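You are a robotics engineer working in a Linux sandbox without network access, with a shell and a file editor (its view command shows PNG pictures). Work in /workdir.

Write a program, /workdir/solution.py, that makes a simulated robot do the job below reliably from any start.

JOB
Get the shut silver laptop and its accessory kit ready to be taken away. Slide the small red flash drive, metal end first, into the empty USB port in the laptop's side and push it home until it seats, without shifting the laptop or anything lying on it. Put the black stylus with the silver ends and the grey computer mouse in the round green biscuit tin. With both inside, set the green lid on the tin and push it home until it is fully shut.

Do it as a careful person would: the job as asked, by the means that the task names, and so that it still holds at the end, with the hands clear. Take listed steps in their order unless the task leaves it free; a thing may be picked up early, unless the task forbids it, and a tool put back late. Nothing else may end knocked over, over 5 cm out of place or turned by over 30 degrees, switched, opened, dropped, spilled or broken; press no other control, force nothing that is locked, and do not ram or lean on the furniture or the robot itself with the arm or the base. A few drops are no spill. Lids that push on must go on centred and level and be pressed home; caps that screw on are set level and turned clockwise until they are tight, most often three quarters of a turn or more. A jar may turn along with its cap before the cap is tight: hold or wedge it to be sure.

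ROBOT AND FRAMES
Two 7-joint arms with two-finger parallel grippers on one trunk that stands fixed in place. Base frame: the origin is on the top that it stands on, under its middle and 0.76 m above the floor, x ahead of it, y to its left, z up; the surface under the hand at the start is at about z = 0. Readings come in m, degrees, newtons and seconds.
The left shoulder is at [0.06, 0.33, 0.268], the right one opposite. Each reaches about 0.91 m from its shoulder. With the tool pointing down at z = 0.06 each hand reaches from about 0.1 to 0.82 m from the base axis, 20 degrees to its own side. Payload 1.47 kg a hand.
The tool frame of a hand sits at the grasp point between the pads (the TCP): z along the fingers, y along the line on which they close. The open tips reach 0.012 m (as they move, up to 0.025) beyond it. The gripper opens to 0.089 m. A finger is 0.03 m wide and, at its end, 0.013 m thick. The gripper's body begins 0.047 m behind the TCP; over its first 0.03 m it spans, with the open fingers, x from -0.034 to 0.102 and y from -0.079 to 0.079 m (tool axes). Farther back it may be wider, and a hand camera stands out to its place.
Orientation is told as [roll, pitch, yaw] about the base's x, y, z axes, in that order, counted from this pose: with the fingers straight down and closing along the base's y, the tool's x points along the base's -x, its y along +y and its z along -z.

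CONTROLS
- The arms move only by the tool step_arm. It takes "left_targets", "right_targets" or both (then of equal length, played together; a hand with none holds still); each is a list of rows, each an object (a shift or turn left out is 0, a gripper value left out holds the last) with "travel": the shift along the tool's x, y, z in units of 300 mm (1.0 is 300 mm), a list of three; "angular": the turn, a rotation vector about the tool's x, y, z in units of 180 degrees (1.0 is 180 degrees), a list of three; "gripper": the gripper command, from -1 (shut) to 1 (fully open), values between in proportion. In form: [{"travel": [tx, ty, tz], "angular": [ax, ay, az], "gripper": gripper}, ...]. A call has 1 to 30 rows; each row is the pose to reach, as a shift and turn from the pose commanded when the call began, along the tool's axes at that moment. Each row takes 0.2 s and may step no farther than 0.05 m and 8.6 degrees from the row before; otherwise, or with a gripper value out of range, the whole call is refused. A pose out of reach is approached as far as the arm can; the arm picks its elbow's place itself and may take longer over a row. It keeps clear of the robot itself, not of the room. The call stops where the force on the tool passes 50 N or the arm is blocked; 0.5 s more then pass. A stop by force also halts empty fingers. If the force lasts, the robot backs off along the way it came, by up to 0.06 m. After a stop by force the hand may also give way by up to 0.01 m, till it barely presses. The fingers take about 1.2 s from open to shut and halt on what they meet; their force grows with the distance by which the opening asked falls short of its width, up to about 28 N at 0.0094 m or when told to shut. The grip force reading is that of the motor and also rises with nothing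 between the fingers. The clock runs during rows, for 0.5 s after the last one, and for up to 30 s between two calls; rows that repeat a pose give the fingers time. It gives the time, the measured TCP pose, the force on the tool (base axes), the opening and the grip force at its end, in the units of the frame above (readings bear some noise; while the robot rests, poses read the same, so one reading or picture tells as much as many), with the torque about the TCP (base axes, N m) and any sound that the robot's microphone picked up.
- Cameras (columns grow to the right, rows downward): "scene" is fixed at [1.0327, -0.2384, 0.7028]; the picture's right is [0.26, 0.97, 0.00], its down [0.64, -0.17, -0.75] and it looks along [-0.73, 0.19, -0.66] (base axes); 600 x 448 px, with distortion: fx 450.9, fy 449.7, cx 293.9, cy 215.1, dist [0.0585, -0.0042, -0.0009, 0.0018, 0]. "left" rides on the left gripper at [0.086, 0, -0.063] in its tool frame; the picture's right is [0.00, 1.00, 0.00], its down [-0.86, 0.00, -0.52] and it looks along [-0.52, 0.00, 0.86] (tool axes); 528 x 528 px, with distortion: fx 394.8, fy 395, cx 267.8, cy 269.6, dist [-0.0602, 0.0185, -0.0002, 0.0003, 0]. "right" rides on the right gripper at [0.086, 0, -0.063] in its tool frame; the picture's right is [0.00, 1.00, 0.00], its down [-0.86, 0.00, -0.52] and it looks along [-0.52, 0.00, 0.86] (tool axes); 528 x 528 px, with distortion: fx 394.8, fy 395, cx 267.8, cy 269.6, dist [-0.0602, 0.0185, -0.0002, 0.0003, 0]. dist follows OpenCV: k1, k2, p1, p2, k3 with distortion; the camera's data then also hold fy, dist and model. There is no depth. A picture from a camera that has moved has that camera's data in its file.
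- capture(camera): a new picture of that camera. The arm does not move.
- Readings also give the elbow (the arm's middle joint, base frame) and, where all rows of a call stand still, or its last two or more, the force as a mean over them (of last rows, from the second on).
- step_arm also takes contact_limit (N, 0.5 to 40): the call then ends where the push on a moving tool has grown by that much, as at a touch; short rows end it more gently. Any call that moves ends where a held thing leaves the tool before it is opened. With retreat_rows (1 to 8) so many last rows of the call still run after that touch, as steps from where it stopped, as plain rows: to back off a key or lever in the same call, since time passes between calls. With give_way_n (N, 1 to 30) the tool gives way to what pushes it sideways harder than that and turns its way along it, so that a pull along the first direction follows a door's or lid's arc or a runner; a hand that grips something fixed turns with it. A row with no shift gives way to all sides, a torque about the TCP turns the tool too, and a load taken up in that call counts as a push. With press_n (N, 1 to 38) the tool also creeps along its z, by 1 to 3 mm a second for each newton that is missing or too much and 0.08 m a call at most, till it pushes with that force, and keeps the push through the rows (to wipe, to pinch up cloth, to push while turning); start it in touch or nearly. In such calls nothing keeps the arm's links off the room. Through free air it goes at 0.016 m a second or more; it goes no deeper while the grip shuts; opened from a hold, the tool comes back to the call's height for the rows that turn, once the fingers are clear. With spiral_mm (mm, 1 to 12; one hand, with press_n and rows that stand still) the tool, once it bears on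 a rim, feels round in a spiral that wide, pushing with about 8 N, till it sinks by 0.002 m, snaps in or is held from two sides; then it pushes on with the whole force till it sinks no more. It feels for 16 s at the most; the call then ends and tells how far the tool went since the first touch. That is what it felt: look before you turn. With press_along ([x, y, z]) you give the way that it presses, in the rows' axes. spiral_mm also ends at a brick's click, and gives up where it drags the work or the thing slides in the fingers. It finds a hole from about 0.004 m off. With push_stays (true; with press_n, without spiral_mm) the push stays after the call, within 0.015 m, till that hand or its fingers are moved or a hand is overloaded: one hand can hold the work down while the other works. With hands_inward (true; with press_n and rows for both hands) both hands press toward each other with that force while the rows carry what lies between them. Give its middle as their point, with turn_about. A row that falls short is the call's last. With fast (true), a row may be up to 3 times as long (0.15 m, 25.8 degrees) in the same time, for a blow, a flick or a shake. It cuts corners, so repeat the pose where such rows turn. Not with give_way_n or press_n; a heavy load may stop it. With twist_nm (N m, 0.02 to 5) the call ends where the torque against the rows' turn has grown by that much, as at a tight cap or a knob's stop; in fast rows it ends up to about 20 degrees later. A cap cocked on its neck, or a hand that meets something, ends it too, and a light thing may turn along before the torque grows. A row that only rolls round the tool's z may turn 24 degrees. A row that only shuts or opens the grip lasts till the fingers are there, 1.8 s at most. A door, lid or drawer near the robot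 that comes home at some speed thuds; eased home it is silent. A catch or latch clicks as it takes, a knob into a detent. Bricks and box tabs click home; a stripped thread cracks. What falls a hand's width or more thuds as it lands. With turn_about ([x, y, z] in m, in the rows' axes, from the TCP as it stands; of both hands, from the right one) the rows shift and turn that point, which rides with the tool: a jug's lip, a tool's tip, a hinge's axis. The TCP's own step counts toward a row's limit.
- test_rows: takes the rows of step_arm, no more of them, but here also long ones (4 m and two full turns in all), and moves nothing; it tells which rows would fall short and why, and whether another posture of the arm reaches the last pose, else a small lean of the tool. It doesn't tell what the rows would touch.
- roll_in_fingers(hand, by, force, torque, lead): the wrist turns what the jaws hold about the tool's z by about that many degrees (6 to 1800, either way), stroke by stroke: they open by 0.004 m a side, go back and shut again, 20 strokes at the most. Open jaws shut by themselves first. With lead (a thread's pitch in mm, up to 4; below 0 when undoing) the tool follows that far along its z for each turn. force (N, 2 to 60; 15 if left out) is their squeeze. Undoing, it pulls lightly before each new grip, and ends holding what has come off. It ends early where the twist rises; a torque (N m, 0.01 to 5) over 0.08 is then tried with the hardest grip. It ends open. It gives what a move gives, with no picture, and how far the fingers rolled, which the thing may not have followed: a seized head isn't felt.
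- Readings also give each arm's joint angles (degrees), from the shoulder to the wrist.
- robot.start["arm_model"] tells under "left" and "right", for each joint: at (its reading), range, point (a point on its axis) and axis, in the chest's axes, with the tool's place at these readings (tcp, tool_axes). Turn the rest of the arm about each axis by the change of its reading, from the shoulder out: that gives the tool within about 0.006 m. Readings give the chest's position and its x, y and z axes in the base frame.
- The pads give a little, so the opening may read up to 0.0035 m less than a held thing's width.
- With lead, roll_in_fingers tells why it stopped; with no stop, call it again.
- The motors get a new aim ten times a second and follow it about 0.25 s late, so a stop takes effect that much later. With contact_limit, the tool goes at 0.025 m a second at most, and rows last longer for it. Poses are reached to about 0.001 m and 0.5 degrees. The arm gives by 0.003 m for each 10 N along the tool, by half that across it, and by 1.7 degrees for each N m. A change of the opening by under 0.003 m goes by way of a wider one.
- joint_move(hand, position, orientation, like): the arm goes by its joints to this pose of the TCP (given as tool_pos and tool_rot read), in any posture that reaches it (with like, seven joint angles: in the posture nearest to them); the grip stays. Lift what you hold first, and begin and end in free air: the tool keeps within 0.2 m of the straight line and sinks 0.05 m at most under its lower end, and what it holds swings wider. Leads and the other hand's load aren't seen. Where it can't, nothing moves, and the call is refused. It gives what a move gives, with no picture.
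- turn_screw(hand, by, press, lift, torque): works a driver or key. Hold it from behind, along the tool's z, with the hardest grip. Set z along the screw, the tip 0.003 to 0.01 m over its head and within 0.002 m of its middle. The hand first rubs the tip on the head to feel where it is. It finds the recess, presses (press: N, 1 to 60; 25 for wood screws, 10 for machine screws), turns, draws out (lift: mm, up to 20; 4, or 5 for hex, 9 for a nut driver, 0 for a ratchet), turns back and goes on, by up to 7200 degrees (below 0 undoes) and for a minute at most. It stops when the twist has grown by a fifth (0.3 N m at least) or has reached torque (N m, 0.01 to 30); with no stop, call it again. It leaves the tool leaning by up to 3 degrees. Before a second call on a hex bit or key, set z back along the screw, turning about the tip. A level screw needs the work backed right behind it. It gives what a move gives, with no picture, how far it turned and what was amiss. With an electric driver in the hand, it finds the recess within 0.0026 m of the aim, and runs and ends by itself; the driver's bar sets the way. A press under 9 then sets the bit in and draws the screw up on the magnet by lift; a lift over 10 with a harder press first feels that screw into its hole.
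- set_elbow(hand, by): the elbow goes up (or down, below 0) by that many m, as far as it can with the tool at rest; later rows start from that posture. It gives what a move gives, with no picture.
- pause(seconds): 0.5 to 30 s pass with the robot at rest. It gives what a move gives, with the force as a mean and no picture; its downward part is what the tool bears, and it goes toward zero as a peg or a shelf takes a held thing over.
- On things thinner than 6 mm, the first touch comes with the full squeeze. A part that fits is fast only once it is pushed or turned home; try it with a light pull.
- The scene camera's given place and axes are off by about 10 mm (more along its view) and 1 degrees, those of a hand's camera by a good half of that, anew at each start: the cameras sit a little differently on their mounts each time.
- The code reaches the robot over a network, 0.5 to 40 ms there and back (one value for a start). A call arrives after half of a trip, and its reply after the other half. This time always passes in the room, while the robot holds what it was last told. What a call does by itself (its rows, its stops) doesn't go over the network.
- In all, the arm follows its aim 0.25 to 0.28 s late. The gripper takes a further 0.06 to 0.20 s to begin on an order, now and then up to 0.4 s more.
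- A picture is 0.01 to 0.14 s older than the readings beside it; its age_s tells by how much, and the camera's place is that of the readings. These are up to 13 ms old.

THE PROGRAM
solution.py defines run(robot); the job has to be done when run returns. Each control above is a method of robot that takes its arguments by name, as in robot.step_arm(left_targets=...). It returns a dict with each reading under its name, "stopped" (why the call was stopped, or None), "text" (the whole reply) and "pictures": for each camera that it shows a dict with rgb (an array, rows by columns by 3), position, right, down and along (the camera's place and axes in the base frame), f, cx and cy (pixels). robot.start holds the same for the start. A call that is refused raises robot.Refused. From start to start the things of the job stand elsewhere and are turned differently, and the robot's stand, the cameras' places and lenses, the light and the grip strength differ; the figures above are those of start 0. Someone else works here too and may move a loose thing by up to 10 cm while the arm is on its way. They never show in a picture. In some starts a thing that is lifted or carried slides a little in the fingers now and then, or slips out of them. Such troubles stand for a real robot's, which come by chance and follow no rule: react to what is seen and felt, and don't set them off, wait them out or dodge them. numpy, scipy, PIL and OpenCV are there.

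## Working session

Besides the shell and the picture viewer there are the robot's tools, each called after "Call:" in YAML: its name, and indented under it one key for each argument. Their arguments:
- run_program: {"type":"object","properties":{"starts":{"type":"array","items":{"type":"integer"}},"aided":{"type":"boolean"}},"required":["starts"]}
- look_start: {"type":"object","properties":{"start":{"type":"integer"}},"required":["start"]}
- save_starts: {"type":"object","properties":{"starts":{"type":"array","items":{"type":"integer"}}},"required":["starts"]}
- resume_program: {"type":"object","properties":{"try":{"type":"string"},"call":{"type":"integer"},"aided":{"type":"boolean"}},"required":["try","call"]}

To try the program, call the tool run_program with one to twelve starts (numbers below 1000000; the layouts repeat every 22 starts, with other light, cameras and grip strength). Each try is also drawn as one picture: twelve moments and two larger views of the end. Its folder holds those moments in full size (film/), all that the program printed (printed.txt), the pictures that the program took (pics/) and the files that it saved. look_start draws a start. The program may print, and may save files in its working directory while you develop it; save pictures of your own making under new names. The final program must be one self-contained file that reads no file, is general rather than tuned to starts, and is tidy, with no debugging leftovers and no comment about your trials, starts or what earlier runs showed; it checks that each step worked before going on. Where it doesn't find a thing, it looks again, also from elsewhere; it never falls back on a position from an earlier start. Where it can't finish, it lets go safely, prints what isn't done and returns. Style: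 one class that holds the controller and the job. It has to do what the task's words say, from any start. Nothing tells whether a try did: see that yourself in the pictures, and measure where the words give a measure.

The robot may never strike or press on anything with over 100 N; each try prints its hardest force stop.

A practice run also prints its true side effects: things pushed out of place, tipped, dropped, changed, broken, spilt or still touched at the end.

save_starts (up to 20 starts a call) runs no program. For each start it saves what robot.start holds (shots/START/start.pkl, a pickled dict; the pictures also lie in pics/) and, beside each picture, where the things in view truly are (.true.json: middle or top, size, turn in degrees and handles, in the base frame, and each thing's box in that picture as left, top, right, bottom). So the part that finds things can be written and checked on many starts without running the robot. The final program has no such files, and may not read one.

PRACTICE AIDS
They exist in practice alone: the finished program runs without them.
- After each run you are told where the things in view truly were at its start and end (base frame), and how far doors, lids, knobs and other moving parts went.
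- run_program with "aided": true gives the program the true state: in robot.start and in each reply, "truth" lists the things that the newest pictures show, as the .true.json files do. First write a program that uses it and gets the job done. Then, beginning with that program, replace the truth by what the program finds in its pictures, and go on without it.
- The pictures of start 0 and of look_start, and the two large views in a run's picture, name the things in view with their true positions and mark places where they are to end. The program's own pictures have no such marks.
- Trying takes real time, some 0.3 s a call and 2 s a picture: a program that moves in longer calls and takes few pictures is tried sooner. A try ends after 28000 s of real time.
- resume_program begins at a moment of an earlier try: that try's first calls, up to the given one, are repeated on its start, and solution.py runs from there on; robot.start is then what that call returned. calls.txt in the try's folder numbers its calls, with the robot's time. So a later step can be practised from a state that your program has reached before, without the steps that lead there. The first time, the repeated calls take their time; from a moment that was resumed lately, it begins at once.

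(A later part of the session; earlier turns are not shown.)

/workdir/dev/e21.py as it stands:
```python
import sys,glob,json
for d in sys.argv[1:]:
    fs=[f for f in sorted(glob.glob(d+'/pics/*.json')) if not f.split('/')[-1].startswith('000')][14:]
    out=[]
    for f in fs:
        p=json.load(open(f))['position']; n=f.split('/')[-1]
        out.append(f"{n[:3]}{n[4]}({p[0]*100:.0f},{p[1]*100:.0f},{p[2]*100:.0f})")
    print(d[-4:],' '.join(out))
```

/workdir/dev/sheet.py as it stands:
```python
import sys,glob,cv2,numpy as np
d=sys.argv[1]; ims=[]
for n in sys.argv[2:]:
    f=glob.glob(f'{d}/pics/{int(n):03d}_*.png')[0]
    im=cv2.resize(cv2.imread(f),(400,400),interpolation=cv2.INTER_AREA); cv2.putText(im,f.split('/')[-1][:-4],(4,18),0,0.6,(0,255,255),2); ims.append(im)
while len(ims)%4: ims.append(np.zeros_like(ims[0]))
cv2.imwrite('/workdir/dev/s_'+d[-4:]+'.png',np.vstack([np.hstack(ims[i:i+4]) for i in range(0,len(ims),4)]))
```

Call:
run_program:
  starts: [1162,1163,1164,1165,1166,1167,1168,1169,1170,1171,1172,1173]

```text
start 1162: the program ran to its end; ended at 383 s after 241 calls; force stops 0; side effects: none; picture: runs/060_start1162/film.png
truly, at the start (base frame, m): stylus middle [0.542, -0.245, 0.005], turned 3.0 degrees; tin top [0.226, 0.079, 0.004], turned -8.0 degrees; computer mouse middle [0.107, -0.143, 0.019], turned 125.0 degrees; biscuit tin middle [0.226, 0.079, 0.043], turned -8.0 degrees; flash drive middle [0.486, -0.12, 0.004], turned -90.0 degrees; kitchen scale tare button middle [0.503, 0.135, 0.06], slid to -0.0 (shut 0.0, open 0.002); memory card middle [0.342, -0.315, 0.001], turned -20.0 degrees; stylus stand middle [0.575, -0.31, 0.025], turned -90.0 degrees; mug middle [0.48, -0.41, 0.053], turned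 115.0 degrees; pencil middle [0.669, -0.344, 0.089], turned -9.0 degrees; kitchen scale middle [0.589, 0.19, 0.053], turned -90.0 degrees; marker pen middle [0.697, -0.333, 0.072], turned 37.0 degrees; pen middle [0.683, -0.372, 0.075], turned 49.0 degrees; coaster middle [0.487, -0.426, 0.003], turned -90.0 degrees; pen middle [0.719, -0.328, 0.075], turned -132.0 degrees; lid middle [0.28, 0.31, 0.017], turned -90.0 degrees
truly, at the end (base frame, m): biscuit tin middle [0.226, 0.079, 0.043], turned -8.0 degrees; memory card middle [0.625, -0.002, 0.009], turned 5.0 degrees; flash drive middle [0.653, -0.018, 0.009], turned 5.0 degrees; kitchen scale tare button middle [0.503, 0.135, 0.06], slid to -0.0 (shut 0.0, open 0.002); kitchen scale middle [0.589, 0.19, 0.053], turned -90.0 degrees; laptop lid middle [0.548, 0.15, 0.014], turned to -0.0 degrees (shut 0.0, open 105.0); notebook middle [0.59, 0.19, 0.037], turned 0.0 degrees; laptop middle [0.55, 0.15, 0.007], turned -85.0 degrees; notebook middle [0.59, 0.19, 0.025], turned 0.0 degrees; marker pen middle [0.697, -0.333, 0.072], turned 37.0 degrees; stylus stand middle [0.575, -0.31, 0.025], turned -90.0 degrees; pen pot middle [0.7, -0.35, 0.049], turned -70.0 degrees; charging cord middle [0.373, 0.634, 0.002]
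truly, parts that move: kitchen scale tare button slides from 0 (shut) to 2 (open) mm: -0 at the start, -0 to -0 on the way, -0 at the end; laptop lid turns from 0 (shut) to 105 (open) degrees: -0 at the start, -0 to -0 on the way, -0 at the end; kitchen timer dial turns from 0 (shut) to 355 (open) degrees: 0 at the start, 0 to 0 on the way, 0 at the end
The drive is plugged in, and the tin is shut with the stylus and the mouse inside.

start 1163: the program ran to its end; ended at 300 s after 187 calls; force stops 0; side effects: none; picture: runs/060_start1163/film.png
truly, at the start (base frame, m): stylus middle [0.351, -0.169, 0.005], turned -164.0 degrees; computer mouse middle [0.178, -0.172, 0.019], turned 134.0 degrees; biscuit tin middle [0.226, 0.061, 0.043], turned 167.0 degrees; kitchen scale tare button middle [0.503, 0.135, 0.06], slid to -0.0 (shut 0.0, open 0.002); kitchen scale middle [0.589, 0.19, 0.053], turned -90.0 degrees; notebook middle [0.59, 0.19, 0.037], turned 0.0 degrees; laptop lid middle [0.548, 0.15, 0.014], turned to -0.0 degrees (shut 0.0, open 105.0); lid middle [0.28, 0.31, 0.017], turned -90.0 degrees; notebook middle [0.59, 0.19, 0.025], turned 0.0 degrees; flash drive middle [0.486, -0.12, 0.004], turned -90.0 degrees; laptop middle [0.55, 0.15, 0.007], turned -85.0 degrees; memory card middle [0.342, -0.315, 0.001], turned -20.0 degrees; mug middle [0.48, -0.41, 0.053], turned 115.0 degrees; stylus stand middle [0.575, -0.31, 0.025], turned -90.0 degrees; pencil middle [0.669, -0.344, 0.089], turned -9.0 degrees; coaster middle [0.487, -0.426, 0.003], turned -90.0 degrees
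truly, at the end (base frame, m): biscuit tin middle [0.226, 0.061, 0.043], turned 167.0 degrees; memory card middle [0.625, -0.002, 0.009], turned 5.0 degrees; flash drive middle [0.654, -0.018, 0.009], turned 5.0 degrees; kitchen scale tare button middle [0.503, 0.135, 0.06], slid to -0.0 (shut 0.0, open 0.002); kitchen scale middle [0.589, 0.19, 0.053], turned -90.0 degrees; laptop lid middle [0.548, 0.15, 0.014], turned to -0.0 degrees (shut 0.0, open 105.0); notebook middle [0.59, 0.19, 0.037], turned 0.0 degrees; laptop middle [0.55, 0.15, 0.007], turned -85.0 degrees; notebook middle [0.59, 0.19, 0.025], turned 0.0 degrees; stylus stand middle [0.575, -0.31, 0.025], turned -90.0 degrees; pen pot middle [0.7, -0.35, 0.049], turned -70.0 degrees
truly, parts that move: kitchen scale tare button slides from 0 (shut) to 2 (open) mm: -0 at the start, -0 to -0 on the way, -0 at the end; laptop lid turns from 0 (shut) to 105 (open) degrees: -0 at the start, -0 to -0 on the way, -0 at the end; kitchen timer dial turns from 0 (shut) to 355 (open) degrees: 0 at the start, 0 to 0 on the way, 0 at the end
The drive is plugged in, and the tin is shut with the stylus and the mouse inside.

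start 1164: the program ran to its end; ended at 325 s after 205 calls; force stops 0; side effects: none; picture: runs/060_start1164/film.png
truly, at the start (base frame, m): stylus middle [0.187, -0.223, 0.005], turned -119.0 degrees; tin top [0.162, 0.024, 0.004], turned -90.0 degrees; computer mouse middle [0.459, -0.246, 0.019], turned 27.0 degrees; biscuit tin middle [0.162, 0.024, 0.043], turned -90.0 degrees; kitchen scale tare button middle [0.503, 0.135, 0.06], slid to -0.0 (shut 0.0, open 0.002); flash drive middle [0.486, -0.12, 0.004], turned -90.0 degrees; memory card middle [0.342, -0.315, 0.001], turned -20.0 degrees; mug middle [0.48, -0.41, 0.053], turned 115.0 degrees; stylus stand middle [0.575, -0.31, 0.025], turned -90.0 degrees; pencil middle [0.669, -0.344, 0.089], turned -9.0 degrees; kitchen scale middle [0.589, 0.19, 0.053], turned -90.0 degrees; laptop lid middle [0.548, 0.15, 0.014], turned to -0.0 degrees (shut 0.0, open 105.0); coaster middle [0.487, -0.426, 0.003], turned -90.0 degrees; notebook middle [0.59, 0.19, 0.037], turned 0.0 degrees; laptop middle [0.55, 0.15, 0.007], turned -85.0 degrees; pen middle [0.683, -0.372, 0.075], turned 49.0 degrees
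truly, at the end (base frame, m): biscuit tin middle [0.162, 0.024, 0.043], turned -90.0 degrees; memory card middle [0.625, -0.002, 0.009], turned 5.0 degrees; flash drive middle [0.654, -0.018, 0.009], turned 5.0 degrees; kitchen scale tare button middle [0.503, 0.135, 0.06], slid to -0.0 (shut 0.0, open 0.002); kitchen scale middle [0.589, 0.19, 0.053], turned -90.0 degrees; folded glasses middle [0.228, 0.87, 0.021], turned -86.0 degrees; laptop lid middle [0.548, 0.15, 0.014], turned to -0.0 degrees (shut 0.0, open 105.0); notebook middle [0.59, 0.19, 0.037], turned 0.0 degrees; laptop middle [0.55, 0.15, 0.007], turned -85.0 degrees; notebook middle [0.59, 0.19, 0.025], turned 0.0 degrees; power bank middle [0.315, 0.77, 0.012], turned -90.0 degrees; stylus stand middle [0.575, -0.31, 0.025], turned -90.0 degrees; pen pot middle [0.7, -0.35, 0.049], turned -70.0 degrees; charging cord middle [0.373, 0.634, 0.002]
truly, parts that move: kitchen scale tare button slides from 0 (shut) to 2 (open) mm: -0 at the start, -0 to -0 on the way, -0 at the end; laptop lid turns from 0 (shut) to 105 (open) degrees: -0 at the start, -0 to -0 on the way, -0 at the end; kitchen timer dial turns from 0 (shut) to 355 (open) degrees: 0 at the start, 0 to 0 on the way, 0 at the end
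The drive is plugged in, and the tin is shut with the stylus and the mouse inside.

start 1165: the program ran to its end; ended at 294 s after 187 calls; force stops 0; side effects: none; picture: runs/060_start1165/film.png
truly, at the start (base frame, m): stylus middle [0.396, -0.11, 0.005], turned -138.0 degrees; tin top [0.234, 0.103, 0.004], turned 91.0 degrees; computer mouse middle [0.035, -0.144, 0.019], turned 18.0 degrees; biscuit tin middle [0.234, 0.103, 0.043], turned 91.0 degrees; kitchen scale tare button middle [0.503, 0.235, 0.06], slid to -0.0 (shut 0.0, open 0.002); kitchen scale middle [0.589, 0.29, 0.053], turned -90.0 degrees; lid middle [0.28, 0.41, 0.017], turned -90.0 degrees; laptop lid middle [0.548, 0.25, 0.014], turned to -0.0 degrees (shut 0.0, open 105.0); notebook middle [0.59, 0.29, 0.037], turned 0.0 degrees; notebook middle [0.59, 0.29, 0.025], turned 0.0 degrees; laptop middle [0.55, 0.25, 0.007], turned -85.0 degrees; flash drive middle [0.486, -0.02, 0.004], turned -90.0 degrees; memory card middle [0.342, -0.215, 0.001], turned -20.0 degrees
truly, at the end (base frame, m): biscuit tin middle [0.233, 0.105, 0.043], turned 91.0 degrees; memory card middle [0.625, 0.098, 0.009], turned 5.0 degrees; flash drive middle [0.654, 0.082, 0.009], turned 5.0 degrees; kitchen scale tare button middle [0.503, 0.235, 0.06], slid to -0.0 (shut 0.0, open 0.002); kitchen scale middle [0.589, 0.29, 0.053], turned -90.0 degrees; notebook middle [0.59, 0.29, 0.037], turned 0.0 degrees; laptop lid middle [0.548, 0.25, 0.014], turned to -0.0 degrees (shut 0.0, open 105.0); laptop middle [0.55, 0.25, 0.007], turned -85.0 degrees; notebook middle [0.59, 0.29, 0.025], turned 0.0 degrees; stylus stand middle [0.575, -0.21, 0.025], turned -90.0 degrees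; lid middle [0.233, 0.105, 0.088], turned -92.0 degrees; pen pot middle [0.7, -0.25, 0.049], turned -70.0 degrees
truly, parts that move: kitchen scale tare button slides from 0 (shut) to 2 (open) mm: -0 at the start, -0 to -0 on the way, -0 at the end; laptop lid turns from 0 (shut) to 105 (open) degrees: -0 at the start, -0 to -0 on the way, -0 at the end; kitchen timer dial turns from 0 (shut) to 355 (open) degrees: 0 at the start, 0 to 0 on the way, 0 at the end
The drive is plugged in, and the tin is shut with the stylus and the mouse inside.

start 1166: the program ran to its end; ended at 280 s after 185 calls; force stops 0; side effects: none; picture: runs/060_start1166/film.png
truly, at the start (base frame, m): stylus middle [0.601, -0.249, 0.005], turned -160.0 degrees; tin top [0.293, -0.083, 0.004], turned -11.0 degrees; computer mouse middle [0.079, -0.16, 0.019], turned 124.0 degrees; biscuit tin middle [0.293, -0.083, 0.043], turned -11.0 degrees; kitchen scale tare button middle [0.503, 0.035, 0.06], slid to -0.0 (shut 0.0, open 0.002); mug middle [0.48, -0.51, 0.053], turned 115.0 degrees; pencil middle [0.669, -0.444, 0.089], turned -9.0 degrees; stylus stand middle [0.575, -0.41, 0.025], turned -90.0 degrees; kitchen scale middle [0.589, 0.09, 0.053], turned -90.0 degrees; pen middle [0.683, -0.472, 0.075], turned 49.0 degrees; laptop lid middle [0.548, 0.05, 0.014], turned to -0.0 degrees (shut 0.0, open 105.0); notebook middle [0.59, 0.09, 0.037], turned 0.0 degrees; marker pen middle [0.697, -0.433, 0.072], turned 37.0 degrees; memory card middle [0.342, -0.415, 0.001], turned -20.0 degrees; coaster middle [0.488, -0.526, 0.003], turned -90.0 degrees; lid middle [0.28, 0.21, 0.017], turned -90.0 degrees
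truly, at the end (base frame, m): biscuit tin middle [0.293, -0.083, 0.043], turned -11.0 degrees; memory card middle [0.625, -0.102, 0.009], turned 5.0 degrees; flash drive middle [0.654, -0.118, 0.009], turned 5.0 degrees; kitchen scale tare button middle [0.503, 0.035, 0.06], slid to -0.0 (shut 0.0, open 0.002); kitchen scale middle [0.589, 0.09, 0.053], turned -90.0 degrees; laptop lid middle [0.548, 0.05, 0.014], turned to -0.0 degrees (shut 0.0, open 105.0); notebook middle [0.59, 0.09, 0.037], turned 0.0 degrees; laptop middle [0.55, 0.05, 0.007], turned -85.0 degrees; notebook middle [0.59, 0.09, 0.025], turned 0.0 degrees; pencil middle [0.669, -0.444, 0.089], turned -9.0 degrees; pen middle [0.719, -0.428, 0.075], turned -132.0 degrees; marker pen middle [0.697, -0.433, 0.072], turned 37.0 degrees; lid middle [0.293, -0.083, 0.088], turned -90.0 degrees; stylus stand middle [0.575, -0.41, 0.025], turned -90.0 degrees; pencil middle [0.732, -0.455, 0.089], turned 170.0 degrees; pen middle [0.683, -0.472, 0.075], turned 49.0 degrees
truly, parts that move: kitchen scale tare button slides from 0 (shut) to 2 (open) mm: -0 at the start, -0 to -0 on the way, -0 at the end; laptop lid turns from 0 (shut) to 105 (open) degrees: -0 at the start, -0 to -0 on the way, -0 at the end; kitchen timer dial turns from 0 (shut) to 355 (open) degrees: 0 at the start, 0 to 0 on the way, 0 at the end
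The drive is plugged in, and the tin is shut with the stylus and the mouse inside.

start 1167: the program ran to its end; ended at 374 s after 250 calls; force stops 0; side effects: mouse was dropped, not set down; picture: runs/060_start1167/film.png
truly, at the start (base frame, m): stylus middle [0.42, -0.522, 0.005], turned -180.0 degrees; tin top [0.191, -0.124, 0.004], turned -168.0 degrees; computer mouse middle [0.165, -0.528, 0.019], turned -109.0 degrees; biscuit tin middle [0.191, -0.124, 0.043], turned -168.0 degrees; memory card middle [0.342, -0.515, 0.001], turned -20.0 degrees; stylus middle [0.262, -0.61, 0.005], turned -82.0 degrees; flash drive middle [0.486, -0.32, 0.004], turned -90.0 degrees; kitchen scale tare button middle [0.503, -0.065, 0.06], slid to -0.0 (shut 0.0, open 0.002); mug middle [0.48, -0.61, 0.053], turned 115.0 degrees; lid middle [0.28, 0.11, 0.017], turned -90.0 degrees; coaster middle [0.487, -0.626, 0.003], turned -90.0 degrees; stylus stand middle [0.575, -0.51, 0.025], turned -90.0 degrees; kitchen scale middle [0.589, -0.01, 0.053], turned -90.0 degrees; laptop lid middle [0.548, -0.05, 0.014], turned to -0.0 degrees (shut 0.0, open 105.0); notebook middle [0.59, -0.01, 0.037], turned 0.0 degrees; laptop middle [0.55, -0.05, 0.007], turned -85.0 degrees
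truly, at the end (base frame, m): stylus middle [0.204, -0.163, 0.009], turned 178.0 degrees; tin top [0.191, -0.124, 0.004], turned -168.0 degrees; computer mouse middle [-0.058, -0.456, 0.019], turned -158.0 degrees; biscuit tin middle [0.191, -0.124, 0.043], turned -168.0 degrees; mug middle [0.48, -0.61, 0.053], turned 115.0 degrees; memory card middle [0.342, -0.515, 0.001], turned -20.0 degrees; folded glasses middle [0.228, 0.67, 0.021], turned -86.0 degrees; glasses case middle [0.28, 0.85, 0.02], turned -80.0 degrees; stylus middle [0.262, -0.61, 0.005], turned -82.0 degrees; coaster middle [0.487, -0.626, 0.003], turned -90.0 degrees; pencil middle [0.669, -0.544, 0.089], turned -9.0 degrees; stylus stand middle [0.575, -0.51, 0.025], turned -90.0 degrees; pen middle [0.683, -0.572, 0.075], turned 49.0 degrees; teaspoon middle [0.5, -0.705, 0.007], turned -6.0 degrees; marker pen middle [0.697, -0.533, 0.072], turned 37.0 degrees; pen middle [0.709, -0.576, 0.075], turned 111.0 degrees
truly, parts that move: kitchen scale tare button slides from 0 (shut) to 2 (open) mm: -0 at the start, -0 to -0 on the way, -0 at the end; laptop lid turns from 0 (shut) to 105 (open) degrees: -0 at the start, -0 to -0 on the way, -0 at the end
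Stopped because the mouse was not found. Not done: put the mouse in the tin, shut the tin, confirm the result.

start 1168: the program ran to its end; ended at 380 s after 251 calls; force stops 0; side effects: none; picture: runs/060_start1168/film.png
truly, at the start (base frame, m): stylus middle [0.438, -0.164, 0.005], turned 97.0 degrees; tin top [0.281, 0.082, 0.004], turned -87.0 degrees; computer mouse middle [0.087, -0.175, 0.019], turned 151.0 degrees; biscuit tin middle [0.281, 0.082, 0.043], turned -87.0 degrees; kitchen scale tare button middle [0.503, 0.235, 0.06], slid to -0.0 (shut 0.0, open 0.002); memory card middle [0.342, -0.215, 0.001], turned -20.0 degrees; mug middle [0.48, -0.31, 0.053], turned 115.0 degrees; flash drive middle [0.486, -0.02, 0.004], turned -90.0 degrees; kitchen scale middle [0.589, 0.29, 0.053], turned -90.0 degrees; lid middle [0.28, 0.41, 0.017], turned -90.0 degrees; notebook middle [0.59, 0.29, 0.037], turned 0.0 degrees; laptop lid middle [0.548, 0.25, 0.014], turned to -0.0 degrees (shut 0.0, open 105.0); stylus stand middle [0.575, -0.21, 0.025], turned -90.0 degrees; notebook middle [0.59, 0.29, 0.025], turned 0.0 degrees; stylus middle [0.262, -0.31, 0.005], turned -82.0 degrees; pencil middle [0.669, -0.244, 0.089], turned -9.0 degrees
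truly, at the end (base frame, m): biscuit tin middle [0.281, 0.082, 0.043], turned -87.0 degrees; memory card middle [0.625, 0.098, 0.009], turned 5.0 degrees; flash drive middle [0.654, 0.082, 0.009], turned 5.0 degrees; kitchen scale tare button middle [0.503, 0.235, 0.06], slid to -0.0 (shut 0.0, open 0.002); kitchen scale middle [0.589, 0.29, 0.053], turned -90.0 degrees; notebook middle [0.59, 0.29, 0.037], turned 0.0 degrees; laptop lid middle [0.548, 0.25, 0.014], turned to -0.0 degrees (shut 0.0, open 105.0); laptop middle [0.55, 0.25, 0.007], turned -85.0 degrees; notebook middle [0.59, 0.29, 0.025], turned 0.0 degrees; lid middle [0.281, 0.082, 0.088], turned -90.0 degrees; pencil middle [0.669, -0.244, 0.089], turned -9.0 degrees; marker pen middle [0.697, -0.233, 0.072], turned 37.0 degrees; stylus stand middle [0.575, -0.21, 0.025], turned -90.0 degrees; pen pot middle [0.7, -0.25, 0.049], turned -70.0 degrees
truly, parts that move: kitchen scale tare button slides from 0 (shut) to 2 (open) mm: -0 at the start, -0 to -0 on the way, -0 at the end; laptop lid turns from 0 (shut) to 105 (open) degrees: -0 at the start, -0 to -0 on the way, -0 at the end; kitchen timer dial turns from 0 (shut) to 355 (open) degrees: 0 at the start, 0 to 0 on the way, 0 at the end
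The drive is plugged in, and the tin is shut with the stylus and the mouse inside.

start 1169: the program ran to its end; ended at 311 s after 208 calls; force stops 0; side effects: none; picture: runs/060_start1169/film.png
truly, at the start (base frame, m): stylus middle [0.544, 0.03, 0.005], turned 7.0 degrees; tin top [0.238, -0.015, 0.004], turned -93.0 degrees; computer mouse middle [0.154, -0.195, 0.019], turned 127.0 degrees; biscuit tin middle [0.238, -0.015, 0.043], turned -93.0 degrees; kitchen scale tare button middle [0.503, 0.235, 0.06], slid to -0.0 (shut 0.0, open 0.002); kitchen scale middle [0.589, 0.29, 0.053], turned -90.0 degrees; laptop lid middle [0.548, 0.25, 0.014], turned to -0.0 degrees (shut 0.0, open 105.0); memory card middle [0.342, -0.215, 0.001], turned -20.0 degrees; notebook middle [0.59, 0.29, 0.037], turned 0.0 degrees; laptop middle [0.55, 0.25, 0.007], turned -85.0 degrees; notebook middle [0.59, 0.29, 0.025], turned 0.0 degrees; flash drive middle [0.486, -0.02, 0.004], turned -90.0 degrees; lid middle [0.28, 0.41, 0.017], turned -90.0 degrees; mug middle [0.48, -0.31, 0.053], turned 115.0 degrees; stylus stand middle [0.575, -0.21, 0.025], turned -90.0 degrees; stylus middle [0.262, -0.31, 0.005], turned -82.0 degrees
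truly, at the end (base frame, m): biscuit tin middle [0.238, -0.015, 0.043], turned -93.0 degrees; memory card middle [0.625, 0.098, 0.009], turned 5.0 degrees; flash drive middle [0.654, 0.082, 0.009], turned 5.0 degrees; kitchen scale tare button middle [0.503, 0.235, 0.06], slid to -0.0 (shut 0.0, open 0.002); kitchen scale middle [0.589, 0.29, 0.053], turned -90.0 degrees; notebook middle [0.59, 0.29, 0.037], turned 0.0 degrees; laptop lid middle [0.548, 0.25, 0.014], turned to -0.0 degrees (shut 0.0, open 105.0); laptop middle [0.55, 0.25, 0.007], turned -85.0 degrees; notebook middle [0.59, 0.29, 0.025], turned 0.0 degrees; pencil middle [0.669, -0.244, 0.089], turned -9.0 degrees; pen middle [0.719, -0.228, 0.075], turned -132.0 degrees; marker pen middle [0.697, -0.233, 0.072], turned 37.0 degrees; stylus stand middle [0.575, -0.21, 0.025], turned -90.0 degrees; pencil middle [0.732, -0.255, 0.089], turned 170.0 degrees; pen middle [0.683, -0.272, 0.075], turned 49.0 degrees; pen pot middle [0.7, -0.249, 0.049], turned -70.0 degrees
truly, parts that move: kitchen scale tare button slides from 0 (shut) to 2 (open) mm: -0 at the start, -0 to -0 on the way, -0 at the end; laptop lid turns from 0 (shut) to 105 (open) degrees: -0 at the start, -0 to -0 on the way, -0 at the end; kitchen timer dial turns from 0 (shut) to 355 (open) degrees: 0 at the start, 0 to 0 on the way, 0 at the end
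The drive is plugged in, and the tin is shut with the stylus and the mouse inside.

start 1170: the program ran to its end; ended at 437 s after 278 calls; force stops 0; side effects: none; picture: runs/060_start1170/film.png
truly, at the start (base frame, m): stylus middle [0.343, 0.005, 0.005], turned -88.0 degrees; computer mouse middle [0.455, -0.281, 0.019], turned -98.0 degrees; biscuit tin middle [0.208, -0.008, 0.043], turned 83.0 degrees; memory card middle [0.342, -0.315, 0.001], turned -20.0 degrees; flash drive middle [0.486, -0.12, 0.004], turned -90.0 degrees; mug middle [0.48, -0.41, 0.053], turned 115.0 degrees; kitchen scale tare button middle [0.503, 0.135, 0.06], slid to -0.0 (shut 0.0, open 0.002); stylus stand middle [0.575, -0.31, 0.025], turned -90.0 degrees; pencil middle [0.669, -0.344, 0.089], turned -9.0 degrees; coaster middle [0.487, -0.426, 0.003], turned -90.0 degrees; stylus middle [0.262, -0.41, 0.005], turned -82.0 degrees; pen middle [0.683, -0.372, 0.075], turned 49.0 degrees; kitchen scale middle [0.589, 0.19, 0.053], turned -90.0 degrees; marker pen middle [0.697, -0.333, 0.072], turned 37.0 degrees; laptop lid middle [0.548, 0.15, 0.014], turned to -0.0 degrees (shut 0.0, open 105.0); pen middle [0.719, -0.328, 0.075], turned -132.0 degrees
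truly, at the end (base frame, m): biscuit tin middle [0.207, -0.009, 0.043], turned 83.0 degrees; memory card middle [0.625, -0.002, 0.009], turned 5.0 degrees; flash drive middle [0.654, -0.018, 0.009], turned 5.0 degrees; kitchen scale tare button middle [0.503, 0.135, 0.06], slid to -0.0 (shut 0.0, open 0.002); kitchen scale middle [0.589, 0.19, 0.053], turned -90.0 degrees; laptop lid middle [0.548, 0.15, 0.014], turned to -0.0 degrees (shut 0.0, open 105.0); notebook middle [0.59, 0.19, 0.037], turned 0.0 degrees; laptop middle [0.55, 0.15, 0.007], turned -85.0 degrees; notebook middle [0.59, 0.19, 0.025], turned 0.0 degrees; pencil middle [0.669, -0.344, 0.089], turned -9.0 degrees; marker pen middle [0.697, -0.333, 0.072], turned 37.0 degrees; stylus stand middle [0.575, -0.31, 0.025], turned -90.0 degrees; pen pot middle [0.7, -0.35, 0.049], turned -70.0 degrees
truly, parts that move: kitchen scale tare button slides from 0 (shut) to 2 (open) mm: -0 at the start, -0 to -0 on the way, -0 at the end; laptop lid turns from 0 (shut) to 105 (open) degrees: -0 at the start, -0 to -0 on the way, -0 at the end; kitchen timer dial turns from 0 (shut) to 355 (open) degrees: 0 at the start, 0 to 0 on the way, 0 at the end
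The drive is plugged in, and the tin is shut with the stylus and the mouse inside.

start 1171: the program ran to its end; ended at 313 s after 191 calls; force stops 0; side effects: none; picture: runs/060_start1171/film.png
truly, at the start (base frame, m): stylus middle [0.162, -0.213, 0.005], turned -109.0 degrees; tin top [0.298, 0.012, 0.004], turned 174.0 degrees; computer mouse middle [0.373, -0.189, 0.019], turned -67.0 degrees; biscuit tin middle [0.298, 0.012, 0.043], turned 174.0 degrees; kitchen scale tare button middle [0.503, 0.135, 0.06], slid to -0.0 (shut 0.0, open 0.002); kitchen scale middle [0.589, 0.19, 0.053], turned -90.0 degrees; laptop lid middle [0.548, 0.15, 0.014], turned to -0.0 degrees (shut 0.0, open 105.0); notebook middle [0.59, 0.19, 0.037], turned 0.0 degrees; laptop middle [0.55, 0.15, 0.007], turned -85.0 degrees; notebook middle [0.59, 0.19, 0.025], turned 0.0 degrees; lid middle [0.28, 0.31, 0.017], turned -90.0 degrees; memory card middle [0.342, -0.315, 0.001], turned -20.0 degrees; flash drive middle [0.486, -0.12, 0.004], turned -90.0 degrees; memory card middle [0.625, -0.002, 0.009], turned 5.0 degrees; mug middle [0.48, -0.41, 0.053], turned 115.0 degrees; stylus middle [0.262, -0.41, 0.005], turned -82.0 degrees
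truly, at the end (base frame, m): biscuit tin middle [0.297, 0.012, 0.043], turned 174.0 degrees; memory card middle [0.625, -0.002, 0.009], turned 5.0 degrees; flash drive middle [0.654, -0.018, 0.009], turned 5.0 degrees; kitchen scale tare button middle [0.503, 0.135, 0.06], slid to -0.0 (shut 0.0, open 0.002); kitchen scale middle [0.589, 0.19, 0.053], turned -90.0 degrees; folded glasses middle [0.228, 0.87, 0.021], turned -86.0 degrees; laptop lid middle [0.548, 0.15, 0.014], turned to -0.0 degrees (shut 0.0, open 105.0); notebook middle [0.59, 0.19, 0.037], turned 0.0 degrees; laptop middle [0.55, 0.15, 0.007], turned -85.0 degrees; notebook middle [0.59, 0.19, 0.025], turned 0.0 degrees; pencil middle [0.669, -0.344, 0.089], turned -9.0 degrees; marker pen middle [0.697, -0.333, 0.072], turned 37.0 degrees; power bank middle [0.315, 0.77, 0.012], turned -90.0 degrees; lid middle [0.297, 0.012, 0.088], turned -88.0 degrees; stylus stand middle [0.575, -0.31, 0.025], turned -90.0 degrees; pen middle [0.683, -0.372, 0.075], turned 49.0 degrees
truly, parts that move: kitchen scale tare button slides from 0 (shut) to 2 (open) mm: -0 at the start, -0 to -0 on the way, -0 at the end; laptop lid turns from 0 (shut) to 105 (open) degrees: -0 at the start, -0 to -0 on the way, -0 at the end; kitchen timer dial turns from 0 (shut) to 355 (open) degrees: 0 at the start, 0 to 0 on the way, 0 at the end
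The drive is plugged in, and the tin is shut with the stylus and the mouse inside.

start 1172: the program ran to its end; ended at 312 s after 192 calls; force stops 0; side effects: none; picture: runs/060_start1172/film.png
truly, at the start (base frame, m): stylus middle [0.576, -0.01, 0.005], turned -29.0 degrees; tin top [0.278, 0.163, 0.004], turned -90.0 degrees; computer mouse middle [0.169, -0.222, 0.019], turned -21.0 degrees; biscuit tin middle [0.278, 0.163, 0.043], turned -90.0 degrees; kitchen scale tare button middle [0.503, 0.335, 0.06], slid to -0.0 (shut 0.0, open 0.002); pencil middle [0.669, -0.144, 0.089], turned -9.0 degrees; stylus stand middle [0.575, -0.11, 0.025], turned -90.0 degrees; laptop lid middle [0.548, 0.35, 0.014], turned to -0.0 degrees (shut 0.0, open 105.0); kitchen scale middle [0.589, 0.39, 0.053], turned -90.0 degrees; mug middle [0.48, -0.21, 0.053], turned 115.0 degrees; pen middle [0.683, -0.172, 0.075], turned 49.0 degrees; flash drive middle [0.486, 0.08, 0.004], turned -90.0 degrees; marker pen middle [0.697, -0.133, 0.072], turned 37.0 degrees; pen middle [0.719, -0.128, 0.075], turned -132.0 degrees; notebook middle [0.59, 0.39, 0.037], turned 0.0 degrees; laptop middle [0.55, 0.35, 0.007], turned -85.0 degrees
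truly, at the end (base frame, m): biscuit tin middle [0.279, 0.163, 0.043], turned -90.0 degrees; memory card middle [0.625, 0.198, 0.009], turned 5.0 degrees; flash drive middle [0.654, 0.182, 0.009], turned 5.0 degrees; kitchen scale tare button middle [0.503, 0.335, 0.06], slid to -0.0 (shut 0.0, open 0.002); kitchen scale middle [0.589, 0.39, 0.053], turned -90.0 degrees; notebook middle [0.59, 0.39, 0.037], turned 0.0 degrees; laptop lid middle [0.548, 0.35, 0.014], turned to -0.0 degrees (shut 0.0, open 105.0); laptop middle [0.55, 0.35, 0.007], turned -85.0 degrees; notebook middle [0.59, 0.39, 0.025], turned 0.0 degrees; lid middle [0.279, 0.163, 0.088], turned -90.0 degrees; pencil middle [0.669, -0.144, 0.089], turned -9.0 degrees; pen middle [0.719, -0.128, 0.075], turned -132.0 degrees; marker pen middle [0.697, -0.133, 0.072], turned 37.0 degrees; stylus stand middle [0.575, -0.11, 0.025], turned -90.0 degrees; pen middle [0.683, -0.172, 0.075], turned 49.0 degrees; pen pot middle [0.7, -0.15, 0.049], turned -70.0 degrees
truly, parts that move: kitchen scale tare button slides from 0 (shut) to 2 (open) mm: -0 at the start, -0 to -0 on the way, -0 at the end; laptop lid turns from 0 (shut) to 105 (open) degrees: -0 at the start, -0 to -0 on the way, -0 at the end; kitchen timer dial turns from 0 (shut) to 355 (open) degrees: 0 at the start, 0 to 0 on the way, 0 at the end
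The drive is plugged in, and the tin is shut with the stylus and the mouse inside.

start 1173: the program ran to its end; ended at 385 s after 268 calls; force stops 0; side effects: mouse tipped; mouse on the floor; picture: runs/060_start1173/film.png
truly, at the start (base frame, m): stylus middle [0.523, -0.151, 0.005], turned -39.0 degrees; tin top [0.24, 0.078, 0.004], turned 101.0 degrees; computer mouse middle [0.032, -0.205, 0.019], turned 70.0 degrees; biscuit tin middle [0.24, 0.078, 0.043], turned 101.0 degrees; kitchen scale tare button middle [0.453, 0.185, 0.06], slid to -0.0 (shut 0.0, open 0.002); flash drive middle [0.436, -0.07, 0.004], turned -90.0 degrees; kitchen scale middle [0.539, 0.24, 0.053], turned -90.0 degrees; laptop lid middle [0.498, 0.2, 0.014], turned to -0.0 degrees (shut 0.0, open 105.0); notebook middle [0.54, 0.24, 0.037], turned 0.0 degrees; laptop middle [0.5, 0.2, 0.007], turned -85.0 degrees; memory card middle [0.292, -0.265, 0.001], turned -20.0 degrees; notebook middle [0.54, 0.24, 0.025], turned 0.0 degrees; stylus stand middle [0.525, -0.26, 0.025], turned -90.0 degrees; pencil middle [0.619, -0.294, 0.089], turned -9.0 degrees; mug middle [0.43, -0.36, 0.053], turned 115.0 degrees; memory card middle [0.575, 0.048, 0.009], turned 5.0 degrees
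truly, at the end (base frame, m): stylus middle [0.254, 0.045, 0.009], turned 4.0 degrees; tin top [0.24, 0.078, 0.004], turned 101.0 degrees; computer mouse middle [-0.254, -0.729, -0.742], turned 81.0 degrees; biscuit tin middle [0.24, 0.078, 0.043], turned 101.0 degrees; charging plug middle [0.4, 0.626, 0.004], turned 180.0 degrees; charging cord middle [0.323, 0.684, 0.002]; lid middle [0.23, 0.36, 0.017], turned -90.0 degrees; kitchen scale middle [0.539, 0.24, 0.053], turned -90.0 degrees; notebook middle [0.54, 0.24, 0.037], turned 0.0 degrees; kitchen scale tare button middle [0.453, 0.185, 0.06], slid to -0.0 (shut 0.0, open 0.002); notebook middle [0.54, 0.24, 0.025], turned 0.0 degrees
truly, parts that move: kitchen scale tare button slides from 0 (shut) to 2 (open) mm: -0 at the start, -0 to -0 on the way, -0 at the end; laptop lid turns from 0 (shut) to 105 (open) degrees: -0 at the start, -0 to -0 on the way, -0 at the end; kitchen timer dial turns from 0 (shut) to 355 (open) degrees: 0 at the start, 0 to 0 on the way, 0 at the end
Stopped because the mouse was not found. Not done: put the mouse in the tin, shut the tin, confirm the result.
```

```bash
cd /workdir && python3 dev/e21.py runs/060_start1167 runs/060_start1173; for s in 1167 1173; do echo; awk '$2>215 && $2<300 {printf "%s:%s:%s  ", $1,$2,$4} END {print ""}' runs/060_start$s/calls.txt; done; ls runs/060_start1167/film
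```

```text
1167 061r(58,-37,15) 066r(48,-32,39) 074r(38,-32,21) 079r(38,-32,9) 083r(38,-32,9) 092r(66,-35,9) 100r(66,-27,39) 108r(66,-36,21) 113r(66,-35,9) 116r(66,-35,9) 122r(66,-35,9) 133r(42,-52,39) 141r(48,-52,22) 145r(48,-52,11) 152r(27,-14,24) 165l(19,-13,39) 172r(16,-53,39) 179r(10,-51,22) 184r(10,-51,11) 196l(19,-13,39) 203r(20,-51,39) 211r(12,-42,25) 215r(12,-42,13) 229l(19,-13,39) 236r(19,-45,39) 239r(19,-46,39) 244l(39,32,38) 247l(42,13,40) 250l(66,13,43) 253l(50,24,34) 257l(44,16,33) 260l(66,41,45) 263l(46,52,41) 267r(39,-32,38) 270r(42,-13,40) 273r(66,-13,43) 277r(49,-24,34) 280r(44,-16,33) 283r(66,-41,45) 286r(46,-52,41)
1173 060r(53,-11,14) 066l(43,-7,39) 074l(33,-7,21) 079l(33,-7,9) 083l(33,-7,9) 090l(62,-10,9) 099r(61,-1,39) 107r(62,-10,21) 112r(62,-11,9) 115r(62,-11,9) 121r(62,-10,9) 130r(53,-15,39) 138r(58,-19,23) 143r(57,-19,11) 150r(32,7,24) 160r(24,8,39) 168l(3,-21,39) 178r(7,-22,24) 183r(7,-22,12) 204r(24,8,39) 210l(2,-19,39) 220r(7,-21,24) 225r(7,-21,12) 241r(24,8,39) 247l(4,-12,39) 256l(3,-12,39) 262r(39,-32,38) 265r(42,-13,40) 268r(66,-13,43) 271r(50,-24,34) 275r(44,-16,33) 278r(66,-41,45) 281r(46,-52,41) 285l(39,32,38) 288l(42,13,40) 291l(66,13,43) 295l(49,24,34) 298l(44,16,33) 301l(66,41,45) 304l(46,52,41)

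141:218.0:joint_move  142:221.3:joint_move  143:223.5:step_arm  144:224.5:pause  145:224.5:capture  146:226.7:step_arm  147:226.7:test_rows  148:227.7:joint_move  149:227.8:test_rows  150:230.0:step_arm  151:231.1:pause  152:231.1:capture  153:236.2:step_arm  154:237.9:step_arm  155:238.9:pause  156:238.9:capture  157:240.8:step_arm  158:241.0:test_rows  159:243.5:step_arm  160:245.0:step_arm  161:246.3:step_arm  162:249.7:joint_move  163:252.8:joint_move  164:252.8:test_rows  165:253.6:step_arm  166:254.6:pause  167:254.6:capture  168:255.6:step_arm  169:259.5:joint_move  170:262.9:joint_move  171:265.2:step_arm  172:266.2:pause  173:266.3:capture  174:268.5:step_arm  175:268.6:test_rows  176:274.9:joint_move  177:274.9:test_rows  178:276.4:step_arm  179:277.5:pause  180:277.5:capture  181:282.5:step_arm  182:284.2:step_arm  183:285.2:pause  184:285.2:capture  185:287.1:step_arm  186:287.8:step_arm  187:289.4:step_arm  188:289.8:test_rows  189:292.1:step_arm  190:293.7:step_arm  191:295.0:step_arm  192:298.6:joint_move  

139:215.9:step_arm  140:217.8:step_arm  141:218.8:pause  142:218.8:capture  143:221.0:step_arm  144:224.5:joint_move  145:225.8:step_arm  146:225.8:test_rows  147:230.4:joint_move  148:230.4:test_rows  149:231.9:step_arm  150:232.9:pause  151:232.9:capture  152:237.9:step_arm  153:239.6:step_arm  154:240.6:pause  155:240.6:capture  156:242.9:step_arm  157:243.6:step_arm  158:244.7:step_arm  159:244.8:test_rows  160:244.8:test_rows  161:244.8:test_rows  162:244.8:test_rows  163:247.3:step_arm  164:247.3:test_rows  165:249.4:step_arm  166:255.1:step_arm  167:256.6:step_arm  168:257.6:step_arm  169:259.2:step_arm  170:261.3:step_arm  171:266.8:joint_move  172:268.3:step_arm  173:269.3:pause  174:269.3:capture  175:273.4:joint_move  176:277.5:joint_move  177:277.5:test_rows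  178:278.8:step_arm  179:279.8:pause  180:279.8:capture  181:282.1:step_arm  182:285.6:joint_move  183:286.9:step_arm  184:286.9:test_rows  185:291.4:joint_move  186:291.4:test_rows  187:292.9:step_arm  188:293.9:pause  189:293.9:capture  190:298.9:step_arm  
00_0s.png
01_19s.png
02_43s.png
03_71s.png
04_92s.png
05_121s.png
06_147s.png
07_184s.png
08_223s.png
09_263s.png
10_327s.png
11_374s.png
```

View /workdir/runs/060_start1173/film.png

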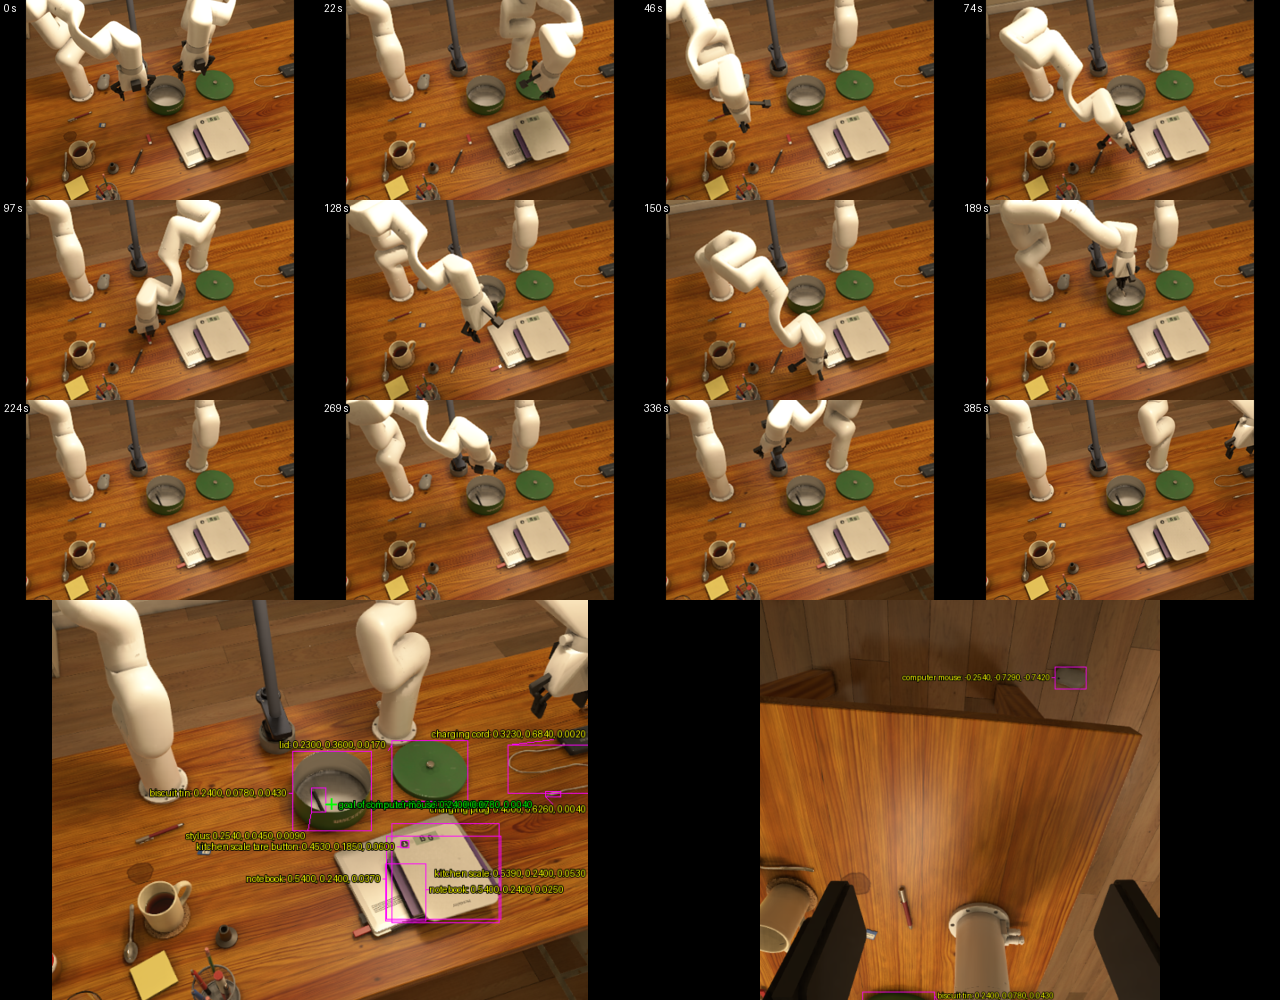

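```bash
cd /workdir && awk '$2>295 && $2<330 {printf "%s:%s:%s  ", $1,$2,$4} END {print ""}' runs/060_start1173/calls.txt; python3 dev/sheet.py runs/060_start1173 178 183 220 225; python3 dev/sheet.py runs/060_start1167 179 184 211 215; python3 - <<'E'
import cv2,numpy as np
cv2.imwrite('/workdir/dev/m.png',cv2.resize(np.vstack([cv2.imread('/workdir/dev/s_1173.png'),cv2.imread('/workdir/dev/s_1167.png')]),None,fx=0.75,fy=0.75,interpolation=cv2.INTER_AREA))
E
cat > solution.py <<'E'
def run(robot):
    s = robot.start
    for k in ('time', 'stopped', 'heard', 'right_tool_pos', 'right_tool_rot', 'right_grip_width', 'right_joint angles'):
        print(k, s.get(k))
    print(s['text'][:500])
E
```

```text
190:298.9:step_arm  191:300.6:step_arm  192:301.6:pause  193:301.6:capture  194:303.5:step_arm  195:304.2:step_arm  196:305.0:step_arm  197:305.2:test_rows  198:305.2:test_rows  199:305.2:test_rows  200:305.2:test_rows  201:305.2:test_rows  202:308.3:step_arm  203:309.8:step_arm  204:311.1:step_arm  205:315.9:joint_move  206:318.0:step_arm  207:319.0:pause  208:319.0:capture  209:322.8:joint_move  210:326.2:joint_move  211:326.2:test_rows  212:327.2:step_arm  213:328.2:pause  214:328.2:capture  215:329.2:step_arm  216:329.2:test_rows  217:329.9:step_arm  
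```

View /workdir/dev/m.png

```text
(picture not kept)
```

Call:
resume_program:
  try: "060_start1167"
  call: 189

```text
start 1167: the program ran to its end; ended at 296 s after 0 calls; force stops 0; side effects: mouse was dropped, not set down; picture: runs/061_start1167/film.png
truly, at the start (base frame, m): stylus middle [0.42, -0.522, 0.005], turned -180.0 degrees; tin top [0.191, -0.124, 0.004], turned -168.0 degrees; computer mouse middle [0.165, -0.528, 0.019], turned -109.0 degrees; biscuit tin middle [0.191, -0.124, 0.043], turned -168.0 degrees; memory card middle [0.342, -0.515, 0.001], turned -20.0 degrees; stylus middle [0.262, -0.61, 0.005], turned -82.0 degrees; flash drive middle [0.486, -0.32, 0.004], turned -90.0 degrees; kitchen scale tare button middle [0.503, -0.065, 0.06], slid to -0.0 (shut 0.0, open 0.002); mug middle [0.48, -0.61, 0.053], turned 115.0 degrees; lid middle [0.28, 0.11, 0.017], turned -90.0 degrees; coaster middle [0.487, -0.626, 0.003], turned -90.0 degrees; stylus stand middle [0.575, -0.51, 0.025], turned -90.0 degrees; kitchen scale middle [0.589, -0.01, 0.053], turned -90.0 degrees; laptop lid middle [0.548, -0.05, 0.014], turned to -0.0 degrees (shut 0.0, open 105.0); notebook middle [0.59, -0.01, 0.037], turned 0.0 degrees; laptop middle [0.55, -0.05, 0.007], turned -85.0 degrees
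truly, at the end (base frame, m): stylus middle [0.203, -0.163, 0.009], turned 178.0 degrees; tin top [0.191, -0.124, 0.004], turned -168.0 degrees; computer mouse middle [0.023, -0.588, 0.019], turned -81.0 degrees; biscuit tin middle [0.191, -0.124, 0.043], turned -168.0 degrees; lid middle [0.28, 0.11, 0.017], turned -90.0 degrees; kitchen scale tare button middle [0.503, -0.065, 0.06], slid to -0.0 (shut 0.0, open 0.002); folded glasses middle [0.228, 0.67, 0.021], turned -86.0 degrees; glasses case middle [0.28, 0.85, 0.02], turned -80.0 degrees; laptop lid middle [0.548, -0.05, 0.014], turned to -0.0 degrees (shut 0.0, open 105.0); laptop middle [0.55, -0.05, 0.007], turned -85.0 degrees; power bank middle [0.315, 0.57, 0.012], turned -90.0 degrees; kitchen scale middle [0.589, -0.01, 0.053], turned -90.0 degrees; notebook middle [0.59, -0.01, 0.037], turned 0.0 degrees; notebook middle [0.59, -0.01, 0.025], turned 0.0 degrees
truly, parts that move: kitchen scale tare button slides from 0 (shut) to 2 (open) mm: -0 at the start, -0 to -0 on the way, -0 at the end; laptop lid turns from 0 (shut) to 105 (open) degrees: -0 at the start, -0 to -0 on the way, -0 at the end
time 296.1
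stopped None
heard None
right_tool_pos [0.1841, -0.1073, 0.1641]
right_tool_rot [0.1, 13.0, -7.7]
right_grip_width 0.0
right_joint angles [31.8, -36.5, 18.9, 157.4, 23.6, 67.3, -136.9]
time: 296.1
left_tool_pos: [0.1212, 0.7698, 0.34]
left_tool_rot: [-0.1, 0.2, -95.1]
left_ft_force: [-0.5, 0.1, -0.5]
left_torque: [-0.03, -0.03, 0.03]
left_grip_width: 0.0887
left_grip_force: 0.1
left_joint angles: [-78.8, -6.9, -3.0, 106.2, -0.4, 80.6, 3.2]
left_elbow: [0.0614, 0.3455, 0.5658]
right_tool_pos: [0.1841, -0.1073, 0.1641]
right_tool_rot: [0.1, 13.0, -7.7]
right_ft_force: [-0.2, -0.4, -0.8]
right_torque: [0.0, -0.01, -0.02]
right_grip_width: 0.0
right_grip_force: 19.6
right_joint an
```

```bash
cd /workdir && cp dev/final_060.py solution.py
```

```text
(no output)
```

```bash
cd /workdir && cat > solution.py <<'E'
def run(robot):
    s = robot.start
    for k in ('time', 'stopped', 'heard', 'right_tool_pos', 'right_tool_rot', 'right_grip_width', 'right_joint angles', 'right_ft_force', 'right_elbow'):
        print(k, s.get(k))
    print([l for l in s['text'].split('\n') if not l.startswith(('left_', 'right_', 'chest', 'time'))])
    robot.capture(camera='right'); robot.capture(camera='scene')
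E
```

```text
(no output)
```

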